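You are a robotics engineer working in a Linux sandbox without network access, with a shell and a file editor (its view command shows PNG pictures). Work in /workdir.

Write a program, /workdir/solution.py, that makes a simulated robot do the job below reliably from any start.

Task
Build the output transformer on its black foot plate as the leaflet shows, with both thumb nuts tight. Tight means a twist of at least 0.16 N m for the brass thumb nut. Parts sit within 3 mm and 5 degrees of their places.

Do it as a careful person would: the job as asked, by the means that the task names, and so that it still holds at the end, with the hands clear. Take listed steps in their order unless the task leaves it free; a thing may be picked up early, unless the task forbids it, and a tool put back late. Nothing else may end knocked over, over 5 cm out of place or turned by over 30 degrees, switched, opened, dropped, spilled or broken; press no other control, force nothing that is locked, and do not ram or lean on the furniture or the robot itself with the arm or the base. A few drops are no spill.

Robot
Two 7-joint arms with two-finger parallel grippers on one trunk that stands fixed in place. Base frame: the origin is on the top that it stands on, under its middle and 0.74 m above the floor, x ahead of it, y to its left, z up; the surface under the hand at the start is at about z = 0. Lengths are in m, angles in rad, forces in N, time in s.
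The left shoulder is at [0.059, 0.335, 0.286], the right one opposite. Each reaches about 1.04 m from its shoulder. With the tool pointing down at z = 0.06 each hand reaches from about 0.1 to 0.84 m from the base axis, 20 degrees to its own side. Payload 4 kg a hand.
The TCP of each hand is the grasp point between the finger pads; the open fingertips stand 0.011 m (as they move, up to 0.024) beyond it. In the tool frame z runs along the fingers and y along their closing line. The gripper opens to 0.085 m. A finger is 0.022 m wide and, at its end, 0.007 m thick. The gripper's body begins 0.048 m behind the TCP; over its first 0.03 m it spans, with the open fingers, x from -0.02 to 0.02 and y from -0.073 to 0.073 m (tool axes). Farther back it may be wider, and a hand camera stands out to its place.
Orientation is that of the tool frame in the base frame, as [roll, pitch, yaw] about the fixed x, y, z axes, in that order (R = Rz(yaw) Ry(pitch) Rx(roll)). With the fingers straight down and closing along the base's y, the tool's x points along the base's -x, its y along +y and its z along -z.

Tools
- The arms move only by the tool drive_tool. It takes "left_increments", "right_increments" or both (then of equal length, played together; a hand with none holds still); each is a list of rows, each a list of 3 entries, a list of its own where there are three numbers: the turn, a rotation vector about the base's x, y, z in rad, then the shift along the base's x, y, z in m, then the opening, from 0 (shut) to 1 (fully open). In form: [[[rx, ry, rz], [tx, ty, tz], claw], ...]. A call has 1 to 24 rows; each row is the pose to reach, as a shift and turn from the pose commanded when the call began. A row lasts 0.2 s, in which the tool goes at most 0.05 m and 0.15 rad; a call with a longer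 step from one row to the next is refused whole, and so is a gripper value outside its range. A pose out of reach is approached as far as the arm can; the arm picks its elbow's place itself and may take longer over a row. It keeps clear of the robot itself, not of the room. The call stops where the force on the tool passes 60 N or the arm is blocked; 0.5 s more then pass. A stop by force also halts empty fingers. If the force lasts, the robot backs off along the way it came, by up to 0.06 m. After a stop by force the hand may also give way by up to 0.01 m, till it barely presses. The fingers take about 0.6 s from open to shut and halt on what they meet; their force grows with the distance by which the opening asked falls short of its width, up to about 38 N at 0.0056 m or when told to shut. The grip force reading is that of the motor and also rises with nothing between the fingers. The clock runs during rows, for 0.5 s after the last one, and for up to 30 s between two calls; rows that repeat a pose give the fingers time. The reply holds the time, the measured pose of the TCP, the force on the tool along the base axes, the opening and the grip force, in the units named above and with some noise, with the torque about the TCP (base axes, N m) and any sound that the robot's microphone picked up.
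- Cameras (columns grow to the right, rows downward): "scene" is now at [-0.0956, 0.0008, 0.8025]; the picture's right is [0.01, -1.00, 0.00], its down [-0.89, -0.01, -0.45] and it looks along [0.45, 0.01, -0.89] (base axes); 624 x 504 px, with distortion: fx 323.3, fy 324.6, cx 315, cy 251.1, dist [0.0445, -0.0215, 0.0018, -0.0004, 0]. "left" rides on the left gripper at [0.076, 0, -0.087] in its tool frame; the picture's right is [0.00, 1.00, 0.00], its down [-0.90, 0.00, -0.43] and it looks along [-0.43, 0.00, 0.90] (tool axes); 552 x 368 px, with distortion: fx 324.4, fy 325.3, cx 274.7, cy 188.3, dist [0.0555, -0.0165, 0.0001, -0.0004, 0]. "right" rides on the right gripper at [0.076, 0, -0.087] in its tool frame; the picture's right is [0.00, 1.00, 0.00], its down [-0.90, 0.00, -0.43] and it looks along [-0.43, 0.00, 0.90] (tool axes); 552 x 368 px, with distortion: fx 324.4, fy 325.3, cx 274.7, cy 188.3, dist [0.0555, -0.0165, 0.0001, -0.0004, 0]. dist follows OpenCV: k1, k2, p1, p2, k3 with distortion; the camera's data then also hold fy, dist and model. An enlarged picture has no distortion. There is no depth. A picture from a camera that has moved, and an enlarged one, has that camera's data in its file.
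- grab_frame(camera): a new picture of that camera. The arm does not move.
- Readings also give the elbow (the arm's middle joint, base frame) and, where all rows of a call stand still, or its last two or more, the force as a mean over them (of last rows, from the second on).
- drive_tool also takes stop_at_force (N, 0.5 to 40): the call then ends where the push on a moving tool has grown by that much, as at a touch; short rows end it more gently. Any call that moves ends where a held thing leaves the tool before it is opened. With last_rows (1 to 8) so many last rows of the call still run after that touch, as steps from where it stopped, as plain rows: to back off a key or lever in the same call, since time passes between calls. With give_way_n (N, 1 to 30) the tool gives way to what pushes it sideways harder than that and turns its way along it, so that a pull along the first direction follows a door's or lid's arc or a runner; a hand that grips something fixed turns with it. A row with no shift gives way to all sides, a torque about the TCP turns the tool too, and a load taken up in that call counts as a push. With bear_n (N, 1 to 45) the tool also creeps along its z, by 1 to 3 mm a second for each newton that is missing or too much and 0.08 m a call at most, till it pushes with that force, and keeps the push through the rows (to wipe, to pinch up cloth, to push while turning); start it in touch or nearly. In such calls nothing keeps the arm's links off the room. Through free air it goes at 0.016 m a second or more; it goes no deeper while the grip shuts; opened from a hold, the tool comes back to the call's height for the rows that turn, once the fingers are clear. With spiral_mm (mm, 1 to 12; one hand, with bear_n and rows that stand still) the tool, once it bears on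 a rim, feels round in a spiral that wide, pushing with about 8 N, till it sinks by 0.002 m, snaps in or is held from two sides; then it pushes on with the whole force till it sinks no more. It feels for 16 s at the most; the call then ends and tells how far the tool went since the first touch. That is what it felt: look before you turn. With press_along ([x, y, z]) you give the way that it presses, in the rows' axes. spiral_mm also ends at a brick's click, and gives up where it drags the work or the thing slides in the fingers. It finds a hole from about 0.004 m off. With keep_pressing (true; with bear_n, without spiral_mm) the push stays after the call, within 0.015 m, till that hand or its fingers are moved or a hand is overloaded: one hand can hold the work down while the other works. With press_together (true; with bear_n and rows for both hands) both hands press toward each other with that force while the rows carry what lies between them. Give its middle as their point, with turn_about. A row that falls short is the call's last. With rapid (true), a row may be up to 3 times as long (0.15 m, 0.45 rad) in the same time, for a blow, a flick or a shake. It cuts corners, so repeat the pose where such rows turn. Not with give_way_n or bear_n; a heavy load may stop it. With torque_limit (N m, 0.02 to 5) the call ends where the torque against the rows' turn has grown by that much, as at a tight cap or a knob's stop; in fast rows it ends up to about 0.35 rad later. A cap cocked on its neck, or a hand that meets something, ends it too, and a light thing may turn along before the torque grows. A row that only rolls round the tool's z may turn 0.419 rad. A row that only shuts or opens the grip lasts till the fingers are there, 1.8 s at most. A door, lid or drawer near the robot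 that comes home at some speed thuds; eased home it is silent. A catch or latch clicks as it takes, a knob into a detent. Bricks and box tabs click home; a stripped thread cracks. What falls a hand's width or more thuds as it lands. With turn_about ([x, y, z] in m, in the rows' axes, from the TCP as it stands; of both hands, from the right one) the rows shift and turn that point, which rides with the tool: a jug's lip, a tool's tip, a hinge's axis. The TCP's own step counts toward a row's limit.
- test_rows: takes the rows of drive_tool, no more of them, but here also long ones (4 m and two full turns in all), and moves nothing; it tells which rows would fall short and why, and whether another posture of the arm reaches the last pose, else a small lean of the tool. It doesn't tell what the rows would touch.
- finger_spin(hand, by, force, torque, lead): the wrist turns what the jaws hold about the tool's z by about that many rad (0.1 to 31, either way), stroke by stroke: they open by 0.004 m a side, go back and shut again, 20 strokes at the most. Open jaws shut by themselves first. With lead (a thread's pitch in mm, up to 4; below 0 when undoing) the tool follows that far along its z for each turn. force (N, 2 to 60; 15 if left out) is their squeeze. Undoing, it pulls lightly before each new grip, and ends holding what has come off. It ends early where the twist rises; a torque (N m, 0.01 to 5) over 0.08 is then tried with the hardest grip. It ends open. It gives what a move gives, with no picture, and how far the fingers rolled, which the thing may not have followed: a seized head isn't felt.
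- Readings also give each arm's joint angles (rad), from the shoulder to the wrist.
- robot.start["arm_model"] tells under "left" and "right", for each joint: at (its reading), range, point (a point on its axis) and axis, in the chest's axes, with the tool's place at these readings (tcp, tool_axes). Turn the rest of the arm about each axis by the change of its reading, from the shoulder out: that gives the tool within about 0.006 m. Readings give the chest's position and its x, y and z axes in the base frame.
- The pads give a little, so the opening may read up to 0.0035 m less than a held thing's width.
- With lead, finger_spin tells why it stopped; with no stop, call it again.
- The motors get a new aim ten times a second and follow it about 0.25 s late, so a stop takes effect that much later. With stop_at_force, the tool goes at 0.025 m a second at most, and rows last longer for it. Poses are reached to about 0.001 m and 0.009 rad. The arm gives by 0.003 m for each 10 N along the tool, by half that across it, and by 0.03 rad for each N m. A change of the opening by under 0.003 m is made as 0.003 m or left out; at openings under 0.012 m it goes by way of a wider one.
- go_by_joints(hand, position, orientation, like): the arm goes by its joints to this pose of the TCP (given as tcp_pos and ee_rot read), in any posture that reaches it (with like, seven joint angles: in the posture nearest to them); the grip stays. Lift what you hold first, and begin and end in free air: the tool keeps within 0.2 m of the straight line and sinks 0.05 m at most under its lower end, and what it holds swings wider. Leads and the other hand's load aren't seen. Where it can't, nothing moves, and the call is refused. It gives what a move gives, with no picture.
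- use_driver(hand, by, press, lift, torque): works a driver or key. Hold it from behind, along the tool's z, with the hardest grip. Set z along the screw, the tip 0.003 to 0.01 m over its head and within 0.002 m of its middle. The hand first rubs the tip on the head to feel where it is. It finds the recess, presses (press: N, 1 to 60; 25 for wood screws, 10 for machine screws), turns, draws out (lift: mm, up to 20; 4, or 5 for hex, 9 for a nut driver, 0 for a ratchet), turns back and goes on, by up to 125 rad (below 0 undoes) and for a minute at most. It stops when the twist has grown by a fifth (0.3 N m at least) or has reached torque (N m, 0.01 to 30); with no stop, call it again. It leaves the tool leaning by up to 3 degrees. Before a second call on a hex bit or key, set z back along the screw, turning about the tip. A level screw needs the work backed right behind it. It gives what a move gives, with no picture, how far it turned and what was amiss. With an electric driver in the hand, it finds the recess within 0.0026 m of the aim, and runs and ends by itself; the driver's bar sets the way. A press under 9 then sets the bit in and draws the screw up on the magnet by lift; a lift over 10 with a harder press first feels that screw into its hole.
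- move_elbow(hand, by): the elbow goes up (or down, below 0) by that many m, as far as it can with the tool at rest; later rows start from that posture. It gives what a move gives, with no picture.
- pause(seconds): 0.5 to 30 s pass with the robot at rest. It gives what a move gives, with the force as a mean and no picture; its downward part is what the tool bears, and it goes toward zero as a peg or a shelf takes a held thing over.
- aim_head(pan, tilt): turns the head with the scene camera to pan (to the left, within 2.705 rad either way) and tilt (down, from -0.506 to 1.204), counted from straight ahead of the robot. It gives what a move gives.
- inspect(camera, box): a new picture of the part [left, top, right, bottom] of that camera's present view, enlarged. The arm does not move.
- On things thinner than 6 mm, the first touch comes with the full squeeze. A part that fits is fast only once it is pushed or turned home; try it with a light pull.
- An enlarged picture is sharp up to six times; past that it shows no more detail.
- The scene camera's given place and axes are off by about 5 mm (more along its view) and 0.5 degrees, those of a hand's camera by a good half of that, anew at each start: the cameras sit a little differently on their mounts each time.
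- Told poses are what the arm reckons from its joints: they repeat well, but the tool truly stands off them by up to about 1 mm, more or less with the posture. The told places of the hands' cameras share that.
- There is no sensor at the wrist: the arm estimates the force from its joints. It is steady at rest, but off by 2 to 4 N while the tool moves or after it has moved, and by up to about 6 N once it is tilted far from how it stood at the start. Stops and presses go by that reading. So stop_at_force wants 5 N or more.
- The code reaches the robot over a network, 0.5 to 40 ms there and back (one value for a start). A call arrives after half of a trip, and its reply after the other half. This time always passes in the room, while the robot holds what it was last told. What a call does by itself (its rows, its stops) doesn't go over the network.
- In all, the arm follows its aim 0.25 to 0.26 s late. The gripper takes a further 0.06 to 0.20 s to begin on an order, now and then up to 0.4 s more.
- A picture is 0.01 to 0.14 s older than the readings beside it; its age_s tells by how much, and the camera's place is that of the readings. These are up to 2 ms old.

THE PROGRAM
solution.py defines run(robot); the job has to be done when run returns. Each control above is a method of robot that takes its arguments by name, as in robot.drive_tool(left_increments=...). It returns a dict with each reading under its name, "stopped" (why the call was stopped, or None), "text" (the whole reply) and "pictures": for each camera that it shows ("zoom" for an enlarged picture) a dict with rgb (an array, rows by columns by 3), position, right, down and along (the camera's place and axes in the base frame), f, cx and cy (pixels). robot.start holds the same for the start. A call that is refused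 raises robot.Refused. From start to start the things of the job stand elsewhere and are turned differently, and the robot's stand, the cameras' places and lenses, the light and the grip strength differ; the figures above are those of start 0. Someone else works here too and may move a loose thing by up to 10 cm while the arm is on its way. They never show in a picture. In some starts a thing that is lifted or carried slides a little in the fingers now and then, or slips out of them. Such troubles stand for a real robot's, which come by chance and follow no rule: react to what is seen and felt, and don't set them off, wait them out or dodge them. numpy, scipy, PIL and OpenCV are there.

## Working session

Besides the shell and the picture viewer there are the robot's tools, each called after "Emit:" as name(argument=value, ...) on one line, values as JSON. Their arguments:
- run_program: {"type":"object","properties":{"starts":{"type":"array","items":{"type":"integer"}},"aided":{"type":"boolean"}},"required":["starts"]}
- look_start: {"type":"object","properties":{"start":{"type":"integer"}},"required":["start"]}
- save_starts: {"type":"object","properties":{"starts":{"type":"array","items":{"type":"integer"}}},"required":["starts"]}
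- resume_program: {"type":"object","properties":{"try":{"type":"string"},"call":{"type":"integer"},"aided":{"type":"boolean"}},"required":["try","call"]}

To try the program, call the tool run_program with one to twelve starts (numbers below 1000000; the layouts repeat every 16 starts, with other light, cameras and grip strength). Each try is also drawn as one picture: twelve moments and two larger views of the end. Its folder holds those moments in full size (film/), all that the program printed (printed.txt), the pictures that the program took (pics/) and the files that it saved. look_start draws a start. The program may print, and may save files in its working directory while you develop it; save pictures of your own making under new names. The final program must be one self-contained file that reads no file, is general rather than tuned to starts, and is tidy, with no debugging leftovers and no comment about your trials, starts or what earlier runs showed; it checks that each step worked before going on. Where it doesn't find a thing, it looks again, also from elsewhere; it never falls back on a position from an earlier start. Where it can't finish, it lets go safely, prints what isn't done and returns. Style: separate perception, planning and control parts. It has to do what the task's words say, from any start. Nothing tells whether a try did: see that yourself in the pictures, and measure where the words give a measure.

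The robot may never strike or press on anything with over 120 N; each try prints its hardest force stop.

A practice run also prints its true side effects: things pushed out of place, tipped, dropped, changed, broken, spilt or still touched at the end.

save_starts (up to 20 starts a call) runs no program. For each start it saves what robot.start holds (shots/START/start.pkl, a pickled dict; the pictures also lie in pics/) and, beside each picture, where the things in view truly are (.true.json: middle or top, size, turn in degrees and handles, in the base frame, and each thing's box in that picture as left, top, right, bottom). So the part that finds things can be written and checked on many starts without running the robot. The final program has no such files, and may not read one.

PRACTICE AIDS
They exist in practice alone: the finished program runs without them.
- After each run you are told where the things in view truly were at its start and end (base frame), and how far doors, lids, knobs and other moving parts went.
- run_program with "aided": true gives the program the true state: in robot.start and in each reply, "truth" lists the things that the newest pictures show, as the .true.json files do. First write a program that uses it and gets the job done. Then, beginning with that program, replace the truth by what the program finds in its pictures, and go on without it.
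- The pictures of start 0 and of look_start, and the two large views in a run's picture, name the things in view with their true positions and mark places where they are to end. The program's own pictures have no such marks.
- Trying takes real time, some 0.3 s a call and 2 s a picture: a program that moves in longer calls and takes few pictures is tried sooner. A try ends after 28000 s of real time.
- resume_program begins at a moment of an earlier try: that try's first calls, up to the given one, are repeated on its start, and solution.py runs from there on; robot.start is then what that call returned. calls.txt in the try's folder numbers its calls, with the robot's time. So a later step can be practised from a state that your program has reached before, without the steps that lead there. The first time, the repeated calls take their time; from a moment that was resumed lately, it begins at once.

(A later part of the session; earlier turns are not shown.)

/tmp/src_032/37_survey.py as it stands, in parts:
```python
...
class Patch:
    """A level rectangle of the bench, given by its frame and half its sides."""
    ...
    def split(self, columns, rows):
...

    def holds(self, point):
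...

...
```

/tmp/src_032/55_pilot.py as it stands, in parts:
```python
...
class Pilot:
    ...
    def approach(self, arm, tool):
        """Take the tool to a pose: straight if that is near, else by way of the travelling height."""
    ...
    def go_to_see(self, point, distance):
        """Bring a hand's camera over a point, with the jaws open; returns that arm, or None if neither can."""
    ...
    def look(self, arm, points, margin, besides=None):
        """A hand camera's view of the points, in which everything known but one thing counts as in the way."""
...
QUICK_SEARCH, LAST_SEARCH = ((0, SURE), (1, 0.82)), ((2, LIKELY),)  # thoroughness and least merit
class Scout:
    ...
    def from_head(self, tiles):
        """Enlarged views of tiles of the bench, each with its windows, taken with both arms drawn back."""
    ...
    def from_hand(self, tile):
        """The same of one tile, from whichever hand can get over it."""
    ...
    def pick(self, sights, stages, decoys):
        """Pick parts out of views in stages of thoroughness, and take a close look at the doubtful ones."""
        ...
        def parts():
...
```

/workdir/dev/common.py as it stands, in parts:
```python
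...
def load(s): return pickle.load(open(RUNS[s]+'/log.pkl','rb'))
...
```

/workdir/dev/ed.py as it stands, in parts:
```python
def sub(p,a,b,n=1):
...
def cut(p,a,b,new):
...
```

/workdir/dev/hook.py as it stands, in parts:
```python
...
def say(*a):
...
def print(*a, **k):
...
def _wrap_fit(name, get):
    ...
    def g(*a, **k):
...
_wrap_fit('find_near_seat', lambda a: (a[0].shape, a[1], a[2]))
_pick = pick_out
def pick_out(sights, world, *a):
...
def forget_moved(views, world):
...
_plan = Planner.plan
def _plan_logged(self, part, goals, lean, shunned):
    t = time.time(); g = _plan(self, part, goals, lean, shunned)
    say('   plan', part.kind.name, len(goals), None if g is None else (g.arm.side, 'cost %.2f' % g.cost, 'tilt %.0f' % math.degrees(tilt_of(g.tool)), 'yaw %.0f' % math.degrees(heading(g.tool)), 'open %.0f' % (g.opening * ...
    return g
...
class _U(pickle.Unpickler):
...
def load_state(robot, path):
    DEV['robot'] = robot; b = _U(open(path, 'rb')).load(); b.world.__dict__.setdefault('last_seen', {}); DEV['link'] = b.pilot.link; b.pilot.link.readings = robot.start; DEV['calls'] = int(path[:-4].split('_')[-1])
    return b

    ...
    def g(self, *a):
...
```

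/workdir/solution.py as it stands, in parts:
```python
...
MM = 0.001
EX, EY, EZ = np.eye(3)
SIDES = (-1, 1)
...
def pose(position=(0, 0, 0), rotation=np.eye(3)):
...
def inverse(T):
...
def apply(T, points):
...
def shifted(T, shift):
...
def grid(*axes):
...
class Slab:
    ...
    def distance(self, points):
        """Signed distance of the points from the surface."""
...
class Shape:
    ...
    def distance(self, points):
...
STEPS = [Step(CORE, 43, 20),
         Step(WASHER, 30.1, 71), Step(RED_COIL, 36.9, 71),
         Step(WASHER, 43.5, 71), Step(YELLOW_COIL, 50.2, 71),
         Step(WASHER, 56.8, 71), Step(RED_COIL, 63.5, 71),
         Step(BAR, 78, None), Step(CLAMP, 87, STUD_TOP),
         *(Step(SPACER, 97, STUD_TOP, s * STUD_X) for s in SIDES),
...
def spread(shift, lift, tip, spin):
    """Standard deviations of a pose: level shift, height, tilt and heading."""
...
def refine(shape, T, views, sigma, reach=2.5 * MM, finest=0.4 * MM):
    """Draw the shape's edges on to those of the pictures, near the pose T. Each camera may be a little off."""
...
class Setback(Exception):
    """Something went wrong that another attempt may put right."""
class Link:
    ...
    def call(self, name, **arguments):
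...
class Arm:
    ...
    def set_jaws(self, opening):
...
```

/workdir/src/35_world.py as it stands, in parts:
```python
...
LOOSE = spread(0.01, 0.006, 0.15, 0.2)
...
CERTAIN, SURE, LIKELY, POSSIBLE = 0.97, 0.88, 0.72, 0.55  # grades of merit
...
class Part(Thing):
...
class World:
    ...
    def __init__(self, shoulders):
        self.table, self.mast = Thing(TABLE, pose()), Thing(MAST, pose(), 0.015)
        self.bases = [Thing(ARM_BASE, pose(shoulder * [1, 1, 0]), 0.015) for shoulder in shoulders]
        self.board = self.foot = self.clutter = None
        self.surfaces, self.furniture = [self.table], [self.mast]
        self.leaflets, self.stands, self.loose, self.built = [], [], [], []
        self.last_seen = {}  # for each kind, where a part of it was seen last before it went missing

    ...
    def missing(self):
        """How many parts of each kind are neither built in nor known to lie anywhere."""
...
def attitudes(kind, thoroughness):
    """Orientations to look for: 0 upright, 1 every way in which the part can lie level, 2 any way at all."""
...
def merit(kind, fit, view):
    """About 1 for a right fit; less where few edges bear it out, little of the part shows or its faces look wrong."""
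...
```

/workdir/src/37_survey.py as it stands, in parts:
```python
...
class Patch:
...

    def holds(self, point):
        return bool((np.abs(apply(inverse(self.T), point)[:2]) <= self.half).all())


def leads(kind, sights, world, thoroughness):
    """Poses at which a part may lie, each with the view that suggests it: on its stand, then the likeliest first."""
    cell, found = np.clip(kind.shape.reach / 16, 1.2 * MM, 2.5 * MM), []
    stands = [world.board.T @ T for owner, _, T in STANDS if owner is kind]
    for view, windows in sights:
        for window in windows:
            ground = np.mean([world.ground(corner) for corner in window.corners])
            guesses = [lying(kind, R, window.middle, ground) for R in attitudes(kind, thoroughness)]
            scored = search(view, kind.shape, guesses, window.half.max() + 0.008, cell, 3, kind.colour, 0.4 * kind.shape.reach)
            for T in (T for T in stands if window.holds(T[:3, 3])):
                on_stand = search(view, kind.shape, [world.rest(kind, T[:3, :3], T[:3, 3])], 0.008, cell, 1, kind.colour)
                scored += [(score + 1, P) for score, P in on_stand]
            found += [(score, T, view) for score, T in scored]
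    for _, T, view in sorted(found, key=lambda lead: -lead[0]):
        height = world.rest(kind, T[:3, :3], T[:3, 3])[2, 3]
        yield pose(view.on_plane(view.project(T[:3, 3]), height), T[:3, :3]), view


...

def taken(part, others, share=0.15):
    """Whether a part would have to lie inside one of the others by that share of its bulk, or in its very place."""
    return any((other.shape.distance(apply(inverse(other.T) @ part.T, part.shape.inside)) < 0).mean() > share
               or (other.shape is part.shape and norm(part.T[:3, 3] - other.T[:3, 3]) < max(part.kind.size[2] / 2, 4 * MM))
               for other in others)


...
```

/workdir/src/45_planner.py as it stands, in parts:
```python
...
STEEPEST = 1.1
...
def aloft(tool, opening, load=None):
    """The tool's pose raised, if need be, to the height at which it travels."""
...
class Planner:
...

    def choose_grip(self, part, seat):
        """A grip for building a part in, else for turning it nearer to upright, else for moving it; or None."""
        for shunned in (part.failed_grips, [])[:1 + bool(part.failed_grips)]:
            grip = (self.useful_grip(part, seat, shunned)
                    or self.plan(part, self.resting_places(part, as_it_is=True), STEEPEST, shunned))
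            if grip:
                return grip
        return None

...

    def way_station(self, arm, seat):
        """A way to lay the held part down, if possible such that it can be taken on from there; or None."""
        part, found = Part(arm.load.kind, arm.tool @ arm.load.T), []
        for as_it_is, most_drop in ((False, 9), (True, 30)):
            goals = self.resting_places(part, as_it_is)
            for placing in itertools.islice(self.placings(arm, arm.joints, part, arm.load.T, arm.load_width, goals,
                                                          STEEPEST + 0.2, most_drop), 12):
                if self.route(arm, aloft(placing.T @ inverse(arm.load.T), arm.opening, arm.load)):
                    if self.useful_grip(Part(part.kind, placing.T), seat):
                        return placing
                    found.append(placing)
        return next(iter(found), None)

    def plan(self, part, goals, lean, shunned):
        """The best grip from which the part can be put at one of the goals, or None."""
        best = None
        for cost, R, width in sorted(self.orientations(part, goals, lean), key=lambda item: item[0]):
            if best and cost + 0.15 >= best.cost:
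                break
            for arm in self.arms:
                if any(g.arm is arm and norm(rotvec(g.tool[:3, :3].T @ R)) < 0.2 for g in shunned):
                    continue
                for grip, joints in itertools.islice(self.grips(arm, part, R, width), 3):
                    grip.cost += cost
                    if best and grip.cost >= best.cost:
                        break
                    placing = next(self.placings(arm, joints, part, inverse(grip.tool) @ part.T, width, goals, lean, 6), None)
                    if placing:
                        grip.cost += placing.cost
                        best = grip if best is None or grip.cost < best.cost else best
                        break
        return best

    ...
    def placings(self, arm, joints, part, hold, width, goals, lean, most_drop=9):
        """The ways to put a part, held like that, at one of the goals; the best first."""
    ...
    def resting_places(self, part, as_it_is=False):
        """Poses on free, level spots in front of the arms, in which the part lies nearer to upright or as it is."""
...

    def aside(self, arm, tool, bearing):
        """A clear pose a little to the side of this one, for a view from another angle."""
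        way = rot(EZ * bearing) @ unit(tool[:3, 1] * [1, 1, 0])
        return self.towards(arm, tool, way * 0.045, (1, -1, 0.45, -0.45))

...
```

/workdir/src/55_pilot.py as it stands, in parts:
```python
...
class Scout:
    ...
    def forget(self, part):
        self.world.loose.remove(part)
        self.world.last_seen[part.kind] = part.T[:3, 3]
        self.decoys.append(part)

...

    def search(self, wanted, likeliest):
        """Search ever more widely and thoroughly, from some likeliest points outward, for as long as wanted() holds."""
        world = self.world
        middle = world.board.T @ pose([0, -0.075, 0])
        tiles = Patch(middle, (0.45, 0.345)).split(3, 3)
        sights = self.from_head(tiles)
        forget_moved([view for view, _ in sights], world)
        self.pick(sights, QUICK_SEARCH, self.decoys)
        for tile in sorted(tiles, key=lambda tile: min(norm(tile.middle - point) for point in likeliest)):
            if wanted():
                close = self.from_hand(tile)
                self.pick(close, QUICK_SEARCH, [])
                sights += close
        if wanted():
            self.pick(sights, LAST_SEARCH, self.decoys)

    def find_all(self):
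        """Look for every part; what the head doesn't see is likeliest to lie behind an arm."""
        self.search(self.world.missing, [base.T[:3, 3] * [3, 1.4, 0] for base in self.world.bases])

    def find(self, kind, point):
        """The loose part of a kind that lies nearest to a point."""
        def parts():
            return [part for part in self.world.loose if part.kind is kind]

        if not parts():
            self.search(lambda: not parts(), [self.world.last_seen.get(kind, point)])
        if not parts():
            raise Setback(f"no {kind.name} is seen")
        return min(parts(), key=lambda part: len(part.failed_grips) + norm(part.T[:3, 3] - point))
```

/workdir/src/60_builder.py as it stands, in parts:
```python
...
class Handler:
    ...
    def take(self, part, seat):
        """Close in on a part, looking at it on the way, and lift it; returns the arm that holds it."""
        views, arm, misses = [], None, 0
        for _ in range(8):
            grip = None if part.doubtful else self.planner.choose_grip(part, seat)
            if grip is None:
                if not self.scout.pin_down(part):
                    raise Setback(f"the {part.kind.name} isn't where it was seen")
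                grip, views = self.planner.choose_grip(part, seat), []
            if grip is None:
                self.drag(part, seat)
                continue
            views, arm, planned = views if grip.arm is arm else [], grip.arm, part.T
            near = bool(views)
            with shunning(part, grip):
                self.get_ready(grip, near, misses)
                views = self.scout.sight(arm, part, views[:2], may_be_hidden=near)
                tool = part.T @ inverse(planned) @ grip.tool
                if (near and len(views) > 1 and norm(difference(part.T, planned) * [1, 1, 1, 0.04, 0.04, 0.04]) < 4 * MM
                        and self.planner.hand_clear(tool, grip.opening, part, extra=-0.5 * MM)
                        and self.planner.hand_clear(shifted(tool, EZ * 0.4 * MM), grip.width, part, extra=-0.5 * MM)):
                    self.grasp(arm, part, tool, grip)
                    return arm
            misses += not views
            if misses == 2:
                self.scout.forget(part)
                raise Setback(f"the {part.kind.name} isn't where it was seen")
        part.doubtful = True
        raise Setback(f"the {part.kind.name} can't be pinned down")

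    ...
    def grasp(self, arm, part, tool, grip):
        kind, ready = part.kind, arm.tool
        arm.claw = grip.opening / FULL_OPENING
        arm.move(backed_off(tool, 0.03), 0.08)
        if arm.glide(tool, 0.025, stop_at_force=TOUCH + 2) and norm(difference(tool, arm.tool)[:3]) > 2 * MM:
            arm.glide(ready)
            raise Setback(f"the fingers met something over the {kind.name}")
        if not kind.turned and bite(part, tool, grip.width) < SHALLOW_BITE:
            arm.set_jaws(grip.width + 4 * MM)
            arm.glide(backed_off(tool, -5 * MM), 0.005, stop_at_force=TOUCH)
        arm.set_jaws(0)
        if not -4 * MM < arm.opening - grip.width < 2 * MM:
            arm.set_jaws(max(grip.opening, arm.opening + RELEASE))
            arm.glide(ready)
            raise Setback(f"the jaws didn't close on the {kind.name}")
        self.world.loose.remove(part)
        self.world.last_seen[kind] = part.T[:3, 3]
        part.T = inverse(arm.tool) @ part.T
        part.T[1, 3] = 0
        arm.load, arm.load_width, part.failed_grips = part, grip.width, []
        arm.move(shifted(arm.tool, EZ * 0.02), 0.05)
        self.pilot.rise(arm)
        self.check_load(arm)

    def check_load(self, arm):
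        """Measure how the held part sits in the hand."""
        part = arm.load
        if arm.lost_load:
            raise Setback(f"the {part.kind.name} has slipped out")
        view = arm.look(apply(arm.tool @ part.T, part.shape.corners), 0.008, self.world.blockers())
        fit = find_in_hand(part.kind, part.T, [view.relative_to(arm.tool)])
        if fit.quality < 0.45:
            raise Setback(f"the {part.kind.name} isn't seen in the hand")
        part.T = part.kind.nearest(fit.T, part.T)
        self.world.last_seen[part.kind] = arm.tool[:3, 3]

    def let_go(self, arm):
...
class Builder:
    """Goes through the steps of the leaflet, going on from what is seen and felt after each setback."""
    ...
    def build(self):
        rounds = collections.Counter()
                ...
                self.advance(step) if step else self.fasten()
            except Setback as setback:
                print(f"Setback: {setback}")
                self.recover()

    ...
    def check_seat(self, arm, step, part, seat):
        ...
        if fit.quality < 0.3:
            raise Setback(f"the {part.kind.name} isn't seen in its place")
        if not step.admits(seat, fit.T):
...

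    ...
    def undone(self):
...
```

```bash
cd /workdir; python - <<'E'
import json,glob
f=sorted(glob.glob('shots/1/**/*scene*.true.json',recursive=True))[0]
d=json.load(open(f))
for t in (d if isinstance(d,list) else d['things'])[:30]:
    if 'nut' in t['name'] or 'coil' in t['name']: print(t)
E
sed -n '1,/^def candidates/p' src/30_vision.py
```

```text
{'name': 'red coil', 'centre': [0.344, 0.349, 0.006], 'size': [0.054, 0.048, 0.011], 'yaw': -16.0, 'tilt': 0, 'foot_top_z': [0.0, 0.011], 'box': [206, 222, 228, 241]}
{'name': 'yellow coil', 'centre': [0.352, 0.151, 0.015], 'size': [0.054, 0.048, 0.011], 'yaw': 9.0, 'tilt': 0, 'foot_top_z': [0.009, 0.02], 'box': [271, 224, 288, 241]}
{'name': 'red coil', 'centre': [0.472, 0.212, 0.015], 'size': [0.054, 0.048, 0.011], 'yaw': -168.0, 'tilt': 0, 'foot_top_z': [0.009, 0.02], 'box': [258, 191, 274, 207]}
{'name': 'brass thumb nut', 'centre': [0.291, -0.126, 0.016], 'size': [0.024, 0.024, 0.014], 'yaw': 12.0, 'tilt': 0, 'foot_top_z': [0.009, 0.023], 'box': [363, 251, 372, 259]}
{'name': 'brass thumb nut', 'centre': [0.212, 0.069, 0.011], 'size': [0.024, 0.024, 0.014], 'yaw': -160.0, 'tilt': 47, 'foot_top_z': [-0.005, 0.026], 'box': [296, 271, 305, 280]}


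# ======================================================================================
# Perception: fitting a model's edges to pictures
# ======================================================================================

BINS = 8     # directions into which edges are sorted for a search
GLARE = 150  # how bright the weakest channel of a clipped pixel is when its colour is lost


def camera_pose(picture):
    axes = np.column_stack([picture["right"], picture["down"], picture["along"]])
    return pose(picture["position"], Rotation.from_matrix(axes).as_matrix())


def hidden_from(eye, points, blockers):
    """Which of the points lie behind one of the blockers, each a shape with its pose."""
    hidden = np.zeros(len(points), bool)
    rays = points - eye
    for shape, T in blockers:
        share = np.clip(rays @ (T[:3, 3] - eye) / (rays * rays).sum(axis=1), 0, 1)
        near = ~hidden & (np.linalg.norm(eye + share[:, None] * rays - T[:3, 3], axis=1) < shape.reach)
        if near.any():
            back = inverse(T)
            hidden[near] = shape.hides(apply(back, points[near]), apply(back, eye))
    return hidden


class View:
    """A picture without distortion, its camera, and the known things that can hide others in it."""

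    def __init__(self, picture, correction=np.eye(4), blockers=()):
        rgb = np.asarray(picture["rgb"], np.float32)
        self.f, self.centre = picture["f"], np.array([picture["cx"], picture["cy"]])
        self.size = np.array(rgb.shape[1::-1])
        if picture.get("dist") is not None:
            wanted = np.array([[self.f, 0, self.centre[0]], [0, self.f, self.centre[1]], [0, 0, 1]])
            given = wanted.copy()
            given[1, 1] = picture["fy"]
            maps = cv2.initUndistortRectifyMap(given, np.array(picture["dist"]), None, wanted,
                                               tuple(self.size.tolist()), cv2.CV_32FC1)
            rgb = cv2.remap(rgb, *maps, cv2.INTER_CUBIC, borderMode=cv2.BORDER_REPLICATE)
        self.rgb = rgb
        self.gain = 150 / max(np.percentile(rgb[::4, ::4].mean(axis=2), 75), 40)
        self.told = camera_pose(picture)
        self.camera = self.told @ correction
        self.blockers, self.slop = list(blockers), 0.2 * MM
        self.cache, self.unexplained = {}, np.ones(rgb.shape[:2], np.float32)

    @property
    def eye(self):
        return self.camera[:3, 3]

    def relative_to(self, T):
        """The same picture, with all places reckoned in the frame T."""
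        view, back = copy.copy(self), inverse(T)
        view.camera, view.blockers = back @ self.camera, [(shape, back @ P) for shape, P in self.blockers]
        return view

    def without(self, known):
        """The same picture, with known things taken as hiding others and left out of searches."""
        view = copy.copy(self)
        view.blockers, view.cache, view.unexplained = self.blockers + list(known), {}, self.unexplained.copy()
        for shape, T in view.blockers:
            for solid in (solid for solid in shape.solids if solid.outlined):
                rim = solid.rim(3 * MM)
                points = apply(T, np.vstack([rim[0] + 2 * MM * rim[1] + s * solid.half[2] * EZ for s in SIDES]))
                if self.depth(points).min() > 0.02:
                    cv2.fillConvexPoly(view.unexplained, cv2.convexHull(self.project(points).astype(np.int32)), 0)
        return view

    def project(self, points):
        c = (np.asarray(points) - self.eye) @ self.camera[:3, :3]
        return c[..., :2] / np.maximum(c[..., 2:], 0.01) * self.f + self.centre

    def depth(self, points):
        return np.maximum((np.asarray(points) - self.eye) @ self.camera[:3, 2], 0.01)

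    def scale(self, point):
        """Pixels per metre at that point."""
        return self.f / float(self.depth(point))

    def on_plane(self, pixels, z):
        pixels = np.asarray(pixels, float)
        rays = np.concatenate([(pixels - self.centre) / self.f, np.ones_like(pixels[..., :1])], axis=-1)
        rays = rays @ self.camera[:3, :3].T
        toward = math.copysign(1, z - self.eye[2])
        return self.eye + rays * abs(z - self.eye[2]) / np.maximum(toward * rays[..., 2:], 0.05)

    def frames(self, pixels, margin=2):
        return ((pixels >= margin) & (pixels <= self.size - 1 - margin)).all(axis=-1)

    def blocked(self, points):
        return hidden_from(self.eye, points, self.blockers)

    def smoothed(self, sigma):
        level = max(0, round(2 * math.log2(sigma / 0.8)))
        if level not in self.cache:
            self.cache[level] = cv2.GaussianBlur(self.rgb * np.float32(self.gain), (0, 0), 0.8 * 2 ** (level / 2))
        return self.cache[level]

    def colours(self, points):
        pixels = self.project(points)
        pixels = np.round(pixels[self.frames(pixels)]).astype(int)
        return self.rgb[pixels[:, 1], pixels[:, 0]]

    def shrunk(self, cell):
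        """The picture in cells of about that many pixels."""
        key = ("shrunk", max(0, round(3 * math.log2(cell))))
        if key not in self.cache:
            size = np.maximum(np.round(self.size / 2 ** (key[1] / 3)).astype(int), 8)
            self.cache[key] = cv2.resize(self.smoothed(0.8), tuple(size.tolist()), interpolation=cv2.INTER_AREA)
        return self.cache[key]

    def edge_maps(self, cell, faintest):
        """For cells of about that many pixels: how well an edge of each direction is borne out."""
        small = self.shrunk(cell)
        key = ("edges", small.shape, faintest)
        if key not in self.cache:
            gx, gy = (cv2.Sobel(small, cv2.CV_32F, *order) / 8 for order in ((1, 0), (0, 1)))
            c, s = (gx * gx - gy * gy).sum(axis=2), 2 * (gx * gy).sum(axis=2)
            energy = np.hypot(c, s) + 1e-6
            strength = energy / (energy + max(faintest, 12 * np.median(energy)))
            strength *= cv2.resize(self.unexplained, small.shape[1::-1], interpolation=cv2.INTER_AREA)
            maps = []
            for k in range(BINS):
                agree = (1 + (c * math.cos(2 * math.pi * k / BINS) + s * math.sin(2 * math.pi * k / BINS)) / energy) / 2
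                maps.append(cv2.GaussianBlur((strength * agree ** 6).astype(np.float32), (0, 0), 0.9))
            self.cache[key] = np.array(maps) - 0.5 * np.mean(maps, axis=0)
        return self.cache[key]

    def colour_map(self, cell, colour):
        """For cells of about that many pixels: how like the colour each is. Glare tells nothing."""
        small = self.shrunk(cell)
        key = ("colour", small.shape, colour)
        if key not in self.cache:
            likeness = np.where(glaring(small / self.gain), 0.7, 1 / (1 + stray(small, colour) ** 6))
            self.cache[key] = likeness.astype(np.float32)
        return self.cache[key]


def glaring(rgb):
    return (rgb.max(axis=-1) > 245) & (rgb.min(axis=-1) > GLARE)


def stray(rgb, colour):
    """How far pixels are from a colour, in units of what the light can make of it."""
    red, green, blue = np.moveaxis(np.log(np.maximum(rgb, 1)), -1, 0)
    return np.hypot(red - green - colour[0], green - blue - colour[1]) / colour[2]


def outline(view, shape, T, use_blockers=True):
    """The edge points of a shape that a view shows: in the base frame, as pixels, and their normals."""
    points, tangents = shape.edges_seen_from(apply(inverse(T), view.eye))
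    points, tangents = apply(T, points), tangents @ T[:3, :3].T
    pixels = view.project(points)
    along = view.project(points + 0.1 * MM * tangents) - pixels
    keep = np.linalg.norm(along, axis=1) > 0.25 * 0.1 * MM * view.f / view.depth(points)
    if use_blockers:
        keep &= view.frames(pixels, 3)
        keep[keep] = ~view.blocked(points[keep])
    along = unit(along[keep])
    return points[keep], pixels[keep], np.column_stack([-along[:, 1], along[:, 0]])


def nearest_edges(view, pixels, normals, reach, grain):
    """How far along each normal (pixels) the likeliest edge of the picture lies; nan where there is none."""
    spacing = max(0.5, reach / 10, grain)
    image = view.smoothed(max(0.8, spacing))
    count = math.ceil(reach / spacing)
    steps = np.arange(-count - 2, count + 3) * spacing
    along = np.column_stack([normals[:, 1], -normals[:, 0]]) * max(1.5, 2 * spacing)
    lines = []
    for side in (-1, 0, 1):
        at = (pixels[:, None] + side * along[:, None] + steps[:, None] * normals[:, None]).astype(np.float32)
        lines.append(cv2.remap(image, at[..., 0], at[..., 1], cv2.INTER_CUBIC, borderMode=cv2.BORDER_REPLICATE))
    profile = sum(lines) / 3
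    slope = np.linalg.norm(profile[:, 2:] - profile[:, :-2], axis=2)
    across = np.linalg.norm(lines[2] - lines[0], axis=2)[:, 2:-2] * spacing / max(1.5, 2 * spacing)
    before, here, after = slope[:, :-2], slope[:, 1:-1], slope[:, 2:]
    floor = 3.0 * max(1.0, math.sqrt(spacing / 0.5))
    peaks = (here >= before) & (here > after) & (here > floor) & (here > 2 * across)
    merit = peaks * here / (here + 4 * floor) * np.exp(-(steps[2:-2] / reach) ** 2)
    rows, best = np.arange(len(pixels)), merit.argmax(axis=1)
    a, b, c = before[rows, best], here[rows, best], after[rows, best]
    offsets = steps[2:-2][best] + 0.5 * spacing * (a - c) / np.minimum(a - 2 * b + c, -1e-6)
    return np.where(merit[rows, best] > 0, offsets, np.nan)


def claimed_by_another(pixels, normals, offsets, gap):
    """Which of the edges found lie nearer to another edge of the model than to their own."""
    found = pixels + np.nan_to_num(offsets)[:, None] * normals
    along = np.column_stack([normals[:, 1], -normals[:, 0]])
    off = np.abs(found @ normals.T - (pixels * normals).sum(axis=1))
    beside = np.abs(found @ along.T - (pixels * along).sum(axis=1)) < gap
    rival = beside & (np.abs(normals @ normals.T) > 0.95) & (off < 0.7 * np.abs(offsets)[:, None] - 0.3)
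    return rival.any(axis=1)


class Fit:
    """A pose that was found, the share of the model's edges (its ends above all) that bear it out, and how sure it is."""

    def __init__(self, T, quality, information):
        self.T, self.quality, self.information, self.merit = T, quality, information, None


def spread(shift, lift, tip, spin):
    """Standard deviations of a pose: level shift, height, tilt and heading."""
    return np.array([shift, shift, lift, tip, tip, spin])


def refine(shape, T, views, sigma, reach=2.5 * MM, finest=0.4 * MM):
    """Draw the shape's edges on to those of the pictures, near the pose T. Each camera may be a little off."""
    expected, slips = T, np.zeros((len(views), 3))
    rounds = max(2, math.ceil(math.log(reach / finest) / math.log(1.45)))
    weights = np.diag(np.r_[sigma, np.repeat([view.slop for view in views], 3)] ** -2.0)
    step = np.zeros(len(weights))
    for now in [*np.geomspace(reach, finest, rounds), finest, finest]:
        step *= 0.15 / max(0.15, norm(step[3:6]))
        T, slips = nudged(T, step[:6]), slips + step[6:].reshape(-1, 3)
        terms = [edge_terms(view, shape, shifted(T, slip), now) for view, slip in zip(views, slips)]
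        J, errors, limits, noise = [np.concatenate(column) for column in zip(*terms)]
        owners = np.repeat(np.eye(len(views)), [len(term[0]) for term in terms], axis=0)
        J = np.hstack([J, (owners[:, :, None] * J[:, None, :3]).reshape(len(J), slips.size)])
        errors = np.nan_to_num(errors, nan=1.0)
        pull, step = weights @ np.r_[difference(expected, T), -slips.ravel()], np.zeros(len(weights))
        for _ in range(4):
            trust = np.maximum(1 - ((errors - J @ step) / limits) ** 2, 0) ** 2
            weighted = J.T * trust / noise ** 2
            information = weighted @ J
            step = np.linalg.solve(information + weights, weighted @ errors + pull)
    borne_out = np.abs(errors) < 0.6 * limits
    quality, ends = borne_out.sum() / max(len(J), 1), np.abs(J[:, :3] @ T[:3, 0]) > 0.6
    if ends.sum() > 15:
        quality = min(quality, borne_out[ends].mean() + 0.35)
    return Fit(T, float(quality), information[:6, :6])


def edge_terms(view, shape, T, reach):
    """For each edge point in view: its motion with the pose, its error, the error's limit and its noise (m)."""
    points, pixels, normals = outline(view, shape, T)
    if not len(points):
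        return np.zeros((0, 6)), np.zeros(0), np.zeros(0), np.zeros(0)
    scale = view.f / view.depth(points)
    typical = float(np.median(scale))
    limit = max(reach * typical, 1.5 * shape.grain * typical, 1.3)
    offsets = nearest_edges(view, pixels, normals, limit, shape.grain * typical)
    offsets[claimed_by_another(pixels, normals, offsets, 0.55 * shape.step * typical)] = np.nan
    slant = (normals * (pixels - view.centre)).sum(axis=1) / view.f
    motion = np.column_stack([normals, -slant]) @ view.camera[:3, :3].T
    J = np.hstack([motion, np.cross(points - T[:3, 3], motion)])
    noise = math.hypot(0.2 / typical, 0.04 * MM) * math.sqrt(max(len(points), 20) / 10)
    return J, offsets / scale, limit / scale, np.full(len(points), noise)


def search(view, shape, guesses, reach, cell, keep=4, colour=None, apart=0.0):
    """Slide each guessed pose over the picture, level and up to `reach` far; the best few that lie apart, with scores.

    Given a colour, the shape must be filled with it, and its edges must be borne out both along and across.
    """
    scale = view.scale(guesses[0][:3, 3])
    maps = view.edge_maps(cell * scale, min(150.0, 20 * (cell / MM) ** 2))
    if colour:
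        maps = np.concatenate([maps, view.colour_map(cell * scale, colour)[None]])
    shrink = maps.shape[:0:-1] / view.size
    radius = math.ceil(reach * scale * shrink[0])
    maps = np.pad(maps, ((0, 0), (2 * radius, 2 * radius), (2 * radius, 2 * radius)))
    windows = np.lib.stride_tricks.sliding_window_view(maps, (2 * radius + 1,) * 2, axis=(1, 2))

    def mean_under(pixels, layers, most):
        thin = slice(None, None, 1 + len(pixels) // most)
        cells = np.round((pixels[thin] + 0.5) * shrink - 0.5).astype(int) + radius
        near = ((cells >= 0) & (cells < windows.shape[2:0:-1])).all(axis=1)
        return windows[layers[thin][near], cells[near, 1], cells[near, 0]].sum(axis=0) / math.sqrt(max(1, near.sum() * len(near)))

    found = []
    for T in guesses:
        _, pixels, normals = outline(view, shape, T, use_blockers=False)
        angles = np.arctan2(normals[:, 1], normals[:, 0])
        layers = np.round(angles / math.pi * BINS).astype(int) % BINS
        if colour:
            lengthwise = np.cos(2 * angles - np.angle(np.exp(2j * angles).sum())) > 0
            along, across = (np.maximum(mean_under(pixels[which], layers[which], 70), 0) for which in (lengthwise, ~lengthwise))
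            filled = mean_under(view.project(apply(T, shape.inside)), np.full(len(shape.inside), BINS), 23)
            scores = np.sqrt(along * across) * np.minimum(filled / 0.65, 1)
        else:
            scores = mean_under(pixels, layers, 150)
        row, column = np.unravel_index(scores.argmax(), scores.shape)
        pixel = view.project(T[:3, 3]) + (np.array([column, row]) - radius) / shrink
        if scores[row, column] > 0:
            found.append((float(scores[row, column]), pose(view.on_plane(pixel, T[2, 3]), T[:3, :3])))
    best = []
    for score, T in sorted(found, key=lambda item: -item[0]):
        if len(best) < keep and all(norm(difference(T, other) * np.repeat([1, shape.reach], 3)) > apart for _, other in best):
            best.append((score, T))
    return best


def candidates(shape, guesses, views, sigma, reach, cell=1.0 * MM, keep=4, finest=0.4 * MM, colour=None):
```

```bash
cd /workdir; cp -r src /tmp/src_033; python - <<'E'
exec(open('dev/ed.py').read())
# --- stick to the arm that is at the part
cut('45_planner.py','    def choose_grip(self, part, seat):','    def way_station','''    def choose_grip(self, part, seat, nearby=None):
        """A grip for building a part in, else for turning it nearer to upright, else for moving it; or None.

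        An arm that is nearby already is preferred, and so is a grip unlike those that have failed.
        """
        choices = [(self.arms, part.failed_grips)] + [(self.arms, [])] * bool(part.failed_grips)
        for arms, shunned in [([nearby], part.failed_grips)] * bool(nearby) + choices:
            grip = (self.useful_grip(arms, part, seat, shunned)
                    or self.plan(arms, part, self.resting_places(part, as_it_is=True), STEEPEST, shunned))
            if grip:
                return grip
        return None

    def useful_grip(self, arms, part, seat, shunned=()):
        return (self.plan(arms, part, [seat], part.kind.lean, shunned)
                or self.plan(arms, part, self.resting_places(part), STEEPEST, shunned))

''')
sub('45_planner.py','self.useful_grip(Part(part.kind, placing.T), seat)','self.useful_grip(self.arms, Part(part.kind, placing.T), seat)')
sub('45_planner.py','def plan(self, part, goals, lean, shunned):','def plan(self, arms, part, goals, lean, shunned):')
sub('45_planner.py','''            for arm in self.arms:
                if any(g.arm''','''            for arm in arms:
                if any(g.arm''')
sub('60_builder.py','None if part.doubtful else self.planner.choose_grip(part, seat)','None if part.doubtful else self.planner.choose_grip(part, seat, arm if views else None)')
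sub('/workdir/dev/hook.py','def _plan_logged(self, part, goals, lean, shunned):\n    t = time.time(); g = _plan(self, part,','def _plan_logged(self, arms, part, goals, lean, shunned):\n    t = time.time(); g = _plan(self, arms, part,')

# --- search at once for what has gone missing, also on the stack
sub('35_world.py','self.last_seen = {}  # for each kind, where a part of it was seen last before it went missing','self.lost_at = []  # where parts have gone missing since the last search')
sub('60_builder.py','        self.world.last_seen[kind] = part.T[:3, 3]\n','')
sub('60_builder.py','        self.world.last_seen[part.kind] = arm.tool[:3, 3]\n','')
sub('60_builder.py','''            if arm.lost_load:
                arm.load = None
''','''            if arm.lost_load:
                arm.load = None
                self.world.lost_at.append(arm.tool[:3, 3])
''')
sub('60_builder.py','''            raise Setback(f"the {part.kind.name} isn't seen in its place")''','''            self.world.lost_at.append(seat[:3, 3])
            raise Setback(f"the {part.kind.name} isn't seen in its place")''')
sub('55_pilot.py','self.world.last_seen[part.kind] = part.T[:3, 3]','self.world.lost_at.append(part.T[:3, 3])')
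cut('55_pilot.py','    def search(self, wanted, likeliest):','    def find_all','''    def search_stack(self):
        """Look from several sides for missing parts that lie on what is built, or lean against it."""
        world, bulk = self.world, apply(self.world.foot.T, grid(SIDES, SIDES, (0, 1)) * [0.11, 0.08, 0.13])
        arm, views = self.pilot.go_to_see(bulk.mean(axis=0), 0.3), []
        if arm is None:
            return
        for tool in [self.pilot.planner.aside(arm, arm.tool, 2.1 * k, 0.08) for k in range(3)]:
            self.pilot.approach(arm, tool)
            views.append(self.pilot.look(arm, bulk, 0.0))
        for kind in world.missing():
            fit = find_on_stack(kind, views, world)
            if fit is not None:
                world.loose.append(Part(kind, fit.T))

    def search(self, wanted, likeliest):
        """Search ever more widely and thoroughly, from some likeliest points outward, for as long as wanted() holds."""
        world = self.world
        tiles, stack = Patch(world.board.T @ pose([0, -0.075, 0]), (0.45, 0.345)).split(3, 3), Patch(world.foot.T, (0.1, 0.1))
        sights = self.from_head(tiles)
        forget_moved([view for view, _ in sights], world)
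        self.pick(sights, QUICK_SEARCH, self.decoys)
        for patch in sorted([stack, *tiles], key=lambda patch: min(patch.distance(point) for point in likeliest)):
            if wanted() and patch is stack:
                self.search_stack()
            elif wanted():
                close = self.from_hand(patch)
                self.pick(close, QUICK_SEARCH, [])
                sights += close
        if wanted():
            self.pick(sights, LAST_SEARCH, self.decoys)
        world.lost_at.clear()

''')
sub('55_pilot.py','''        if not parts():
            self.search(lambda: not parts(), [self.world.last_seen.get(kind, point)])
''','''        if self.world.lost_at:
            self.search(self.world.missing, self.world.lost_at)
        elif not parts():
            self.search(lambda: not parts(), [point])
''')
sub('55_pilot.py','"""The loose part of a kind that lies nearest to a point."""','"""The loose part of a kind that lies nearest to a point. Whatever has gone missing is looked for first."""')
sub('45_planner.py','def aside(self, arm, tool, bearing):','def aside(self, arm, tool, bearing, distance=0.045):')
sub('45_planner.py','way * 0.045,','way * distance,')
cut('37_survey.py','    def holds(self, point):','def leads','''    def distance(self, point):
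        """How far beyond its nearest side a point lies; negative within."""
        return float((np.abs(apply(inverse(self.T), point)[:2]) - self.half).max())


''')
sub('37_survey.py','if window.holds(T[:3, 3])','if window.distance(T[:3, 3]) <= 0')
sub('37_survey.py','def taken(part','''def find_on_stack(kind, views, world):
    """A part that lies on what is built, or leans against it; None if the views don't agree on one."""
    cell, fits = np.clip(kind.shape.reach / 16, 1.2 * MM, 2.5 * MM), []
    for view, height in itertools.product(views, np.arange(0.025, 0.13, 0.025)):
        guesses = [pose(apply(world.foot.T, EZ * height), R) for R in attitudes(kind, 2)]
        for _, T in search(view, kind.shape, guesses, 0.1, cell, 6, kind.colour, 0.3 * kind.shape.reach):
            alone = refine(kind.shape, T, [view], spread(0.01, 0.015, 0.2, 0.2), 2.5 * cell)
            if merit(kind, alone, view) > POSSIBLE and not taken(Part(kind, alone.T), world.built + world.loose, 0.4):
                fits.append(refine(kind.shape, alone.T, views, LOOSE, 3 * MM))
    for fit in fits:
        fit.merit = np.median([merit(kind, fit, view) for view in views])
    free = [fit for fit in fits if fit.merit > LIKELY and not taken(Part(kind, fit.T), world.built + world.loose)]
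    return max(free, key=lambda fit: fit.merit, default=None)


def taken(part''')
sub('/workdir/dev/hook.py',"b.world.__dict__.setdefault('last_seen', {})","b.world.__dict__.setdefault('lost_at', [])")
sub('/workdir/dev/hook.py',"_pick = pick_out","_wrap_fit('find_on_stack', lambda a: (a[0].shape, a[2].foot.T, a[1]))\n_pick = pick_out")
sub('60_builder.py','''    except Setback as setback:
        print(f"Not finished, as {setback}: {builder.undone()}.")''','''    except Exception as trouble:
        print(f"Not finished ({trouble}): {builder.undone()}.")''')
sub('60_builder.py','''    except Setback as setback:
        print(f"The hands couldn't be drawn clear: {setback}.")''','''    except Exception as trouble:
        print(f"The hands couldn't be drawn clear ({trouble}).")''')
E
cat >> dev/hook.py <<'E'
_build = Builder.build
def _build_logged(self):
    try: _build(self)
    except Setback: raise
    except Exception: say(traceback.format_exc()); raise
Builder.build = _build_logged
E
cat > dev/drop.py <<'E'

# ---- practice: let go of parts on purpose, to try the recovery
START = int(os.getcwd().rsplit('start', 1)[1].split('_')[0].split('/')[0])
# step index: (where, along the studs, across) in mm from the stack's middle or from where the part was taken
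DROPS = {
    0: {1: ('stack', 10, 20), 2: ('stack', 25, -10), 8: ('here', 0, -45)},
    2: {2: ('stack', -50, 5), 7: ('stack', 5, 8), 11: ('here', 10, -40)},
    3: {1: ('here', -70, 0), 4: ('stack', 0, 0), 8: ('stack', 10, 15)},
    5: {0: ('stack', 20, 30), 9: ('stack', 30, 0), 11: ('stack', -15, -20)},
    9: {3: ('here', 0, 12), 6: ('stack', 15, 30), 12: ('stack', -20, 5)},
    11: {5: ('stack', -30, -5), 8: ('stack', -30, -40), 13: ('stack', 70, 15)},
    12: {7: ('stack', -20, -30), 10: ('stack', 0, 30), 11: ('here', 40, 10)},
    13: {3: ('here', 70, 30), 8: ('here', 30, 12), 12: ('here', 20, 20), 13: ('stack', 0, 40)},
}[START % 16]
_build_in = Builder.build_in
def _dropping(self, arm, step, feel):
    if STEPS.index(step) not in DROPS: return _build_in(self, arm, step, feel)
    part = arm.load
    reference, seat = self.reference(step)
    placing = next(self.planner.placings(arm, arm.joints, part, part.T, arm.load_width, [reference.T @ seat], part.kind.lean), None)
    if placing is None: return False
    where, x, y = DROPS.pop(STEPS.index(step))
    tool = aloft(placing.T @ inverse(part.T), arm.opening, part) if where == 'stack' else arm.tool
    if where == 'stack': tool = shifted(tool, (self.world.foot.T - placing.T)[:3, 3] * [1, 1, 0])
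    self.pilot.approach(arm, shifted(tool, self.world.foot.T[:3, :3] @ [x * MM, y * MM, 0]))
    arm.set_jaws(arm.load_width + 0.02); self.pilot.link.call('pause', seconds=1); arm.set_jaws(0)
    print('DROP', part.kind.name, where, x, y)
    raise Setback('dropped on purpose')
Builder.build_in = _dropping
E
./build.sh dev/hook.py dev/drop.py; python -c "
import ast;ast.parse(open('solution.py').read())"; cat dev/rp.py | head -40
```

```text
2580 solution.py
# helpers to load states / recorded fit arguments of a run offline
exec(open('/workdir/dev/common.py').read())
import pickle,os
_CONST = {n: v for n, v in list(globals().items()) if isinstance(v, (Kind, Shape))}
class _U(pickle.Unpickler):
    run=None
    def persistent_load(self, k):
        if k[0]=='png': return cv2.imdecode(np.frombuffer(k[1],np.uint8),-1).astype(np.float32)
        if k[0]=='cache': return {}
        if k[0]=='ones': return np.ones(k[1],np.float32)
        return STEPS[k[1]] if k[0] == 'step' else None if k[0] == 'robot' else globals()[k[1]].shape if k[0] == 's' else globals()[k[1]]
def state(run,name):
    f=glob.glob(f'/workdir/runs/{run}*/{name}*.pkl')[0]; u=_U(open(f,'rb')); u.run=run; return u.load()
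def args(run,n): return state(run,'args/%03d'%n)
def cpic(run,call):
    d=glob.glob(f'/workdir/runs/{run}*')[0]
    calls=[int(l.split()[0]) for l in open(d+'/calls.txt') if l[0].isdigit() and ('inspect' in l or 'grab' in l)]
    ns=sorted(int(os.path.basename(f).split('_')[0]) for f in glob.glob(d+'/pics/*.png')); ns=[n for n in ns if n]
    return pic(run,ns[calls.index(call)])
def names(w):
    n={id(w.table):'table',id(w.board):'board',id(w.mast):'mast',id(w.clutter):'clutter',id(w.foot):'foot'}
    return lambda t: n.get(id(t)) or (t.kind.name if hasattr(t,'kind') else 'base' if t in w.bases else 'leaflet' if t in w.leaflets else 'stand' if t in w.stands else 'wall')
def hits(pl,tool,opening,part):
    nm=names(pl.world)
    return sorted({nm(t)+':'+l for t in pl.world.things(part) for l,s,r in (('f',fingers(opening),FINGER_ROOM),('p',PALM,PALM_ROOM)) if collide(s,tool,t.shape,t.T,r+t.margin)})
def why(b,part,goals,lean):
    pl=b.planner; kind=part.kind; c=collections.Counter()
    for cost,R,width in sorted(pl.orientations(part,goals,lean),key=lambda i:i[0]):
        out=[]
        for arm in pl.arms:
            mid=pose(part.T[:3,3]-R[:,2]*(fingertip(width)-kind.depths[0]),R); ready=backed_off(mid,READY)
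            if pl.posture(arm,aloft(ready,FULL_OPENING),ready,mid) is None: out.append('reach' if arm.chain.solve(mid) is None else 'links'); continue
            g=list(itertools.islice(pl.grips(arm,part,R,width),1))
            if g: out.append('GRIP place=%s'%(any(pl.placings(arm,g[0][1],part,inverse(g[0][0].tool)@part.T,width,goals,lean,6))))
            else: out.append(hits(pl,shifted(mid,R[:,2]*(kind.depths[-1]-kind.depths[0])),width+5*MM,part)+['rdy']+hits(pl,ready,width,part))
        print('%.2f w%.0f z'%(cost,width*1e3),R[:,2],'x',R[:,0],out)
```

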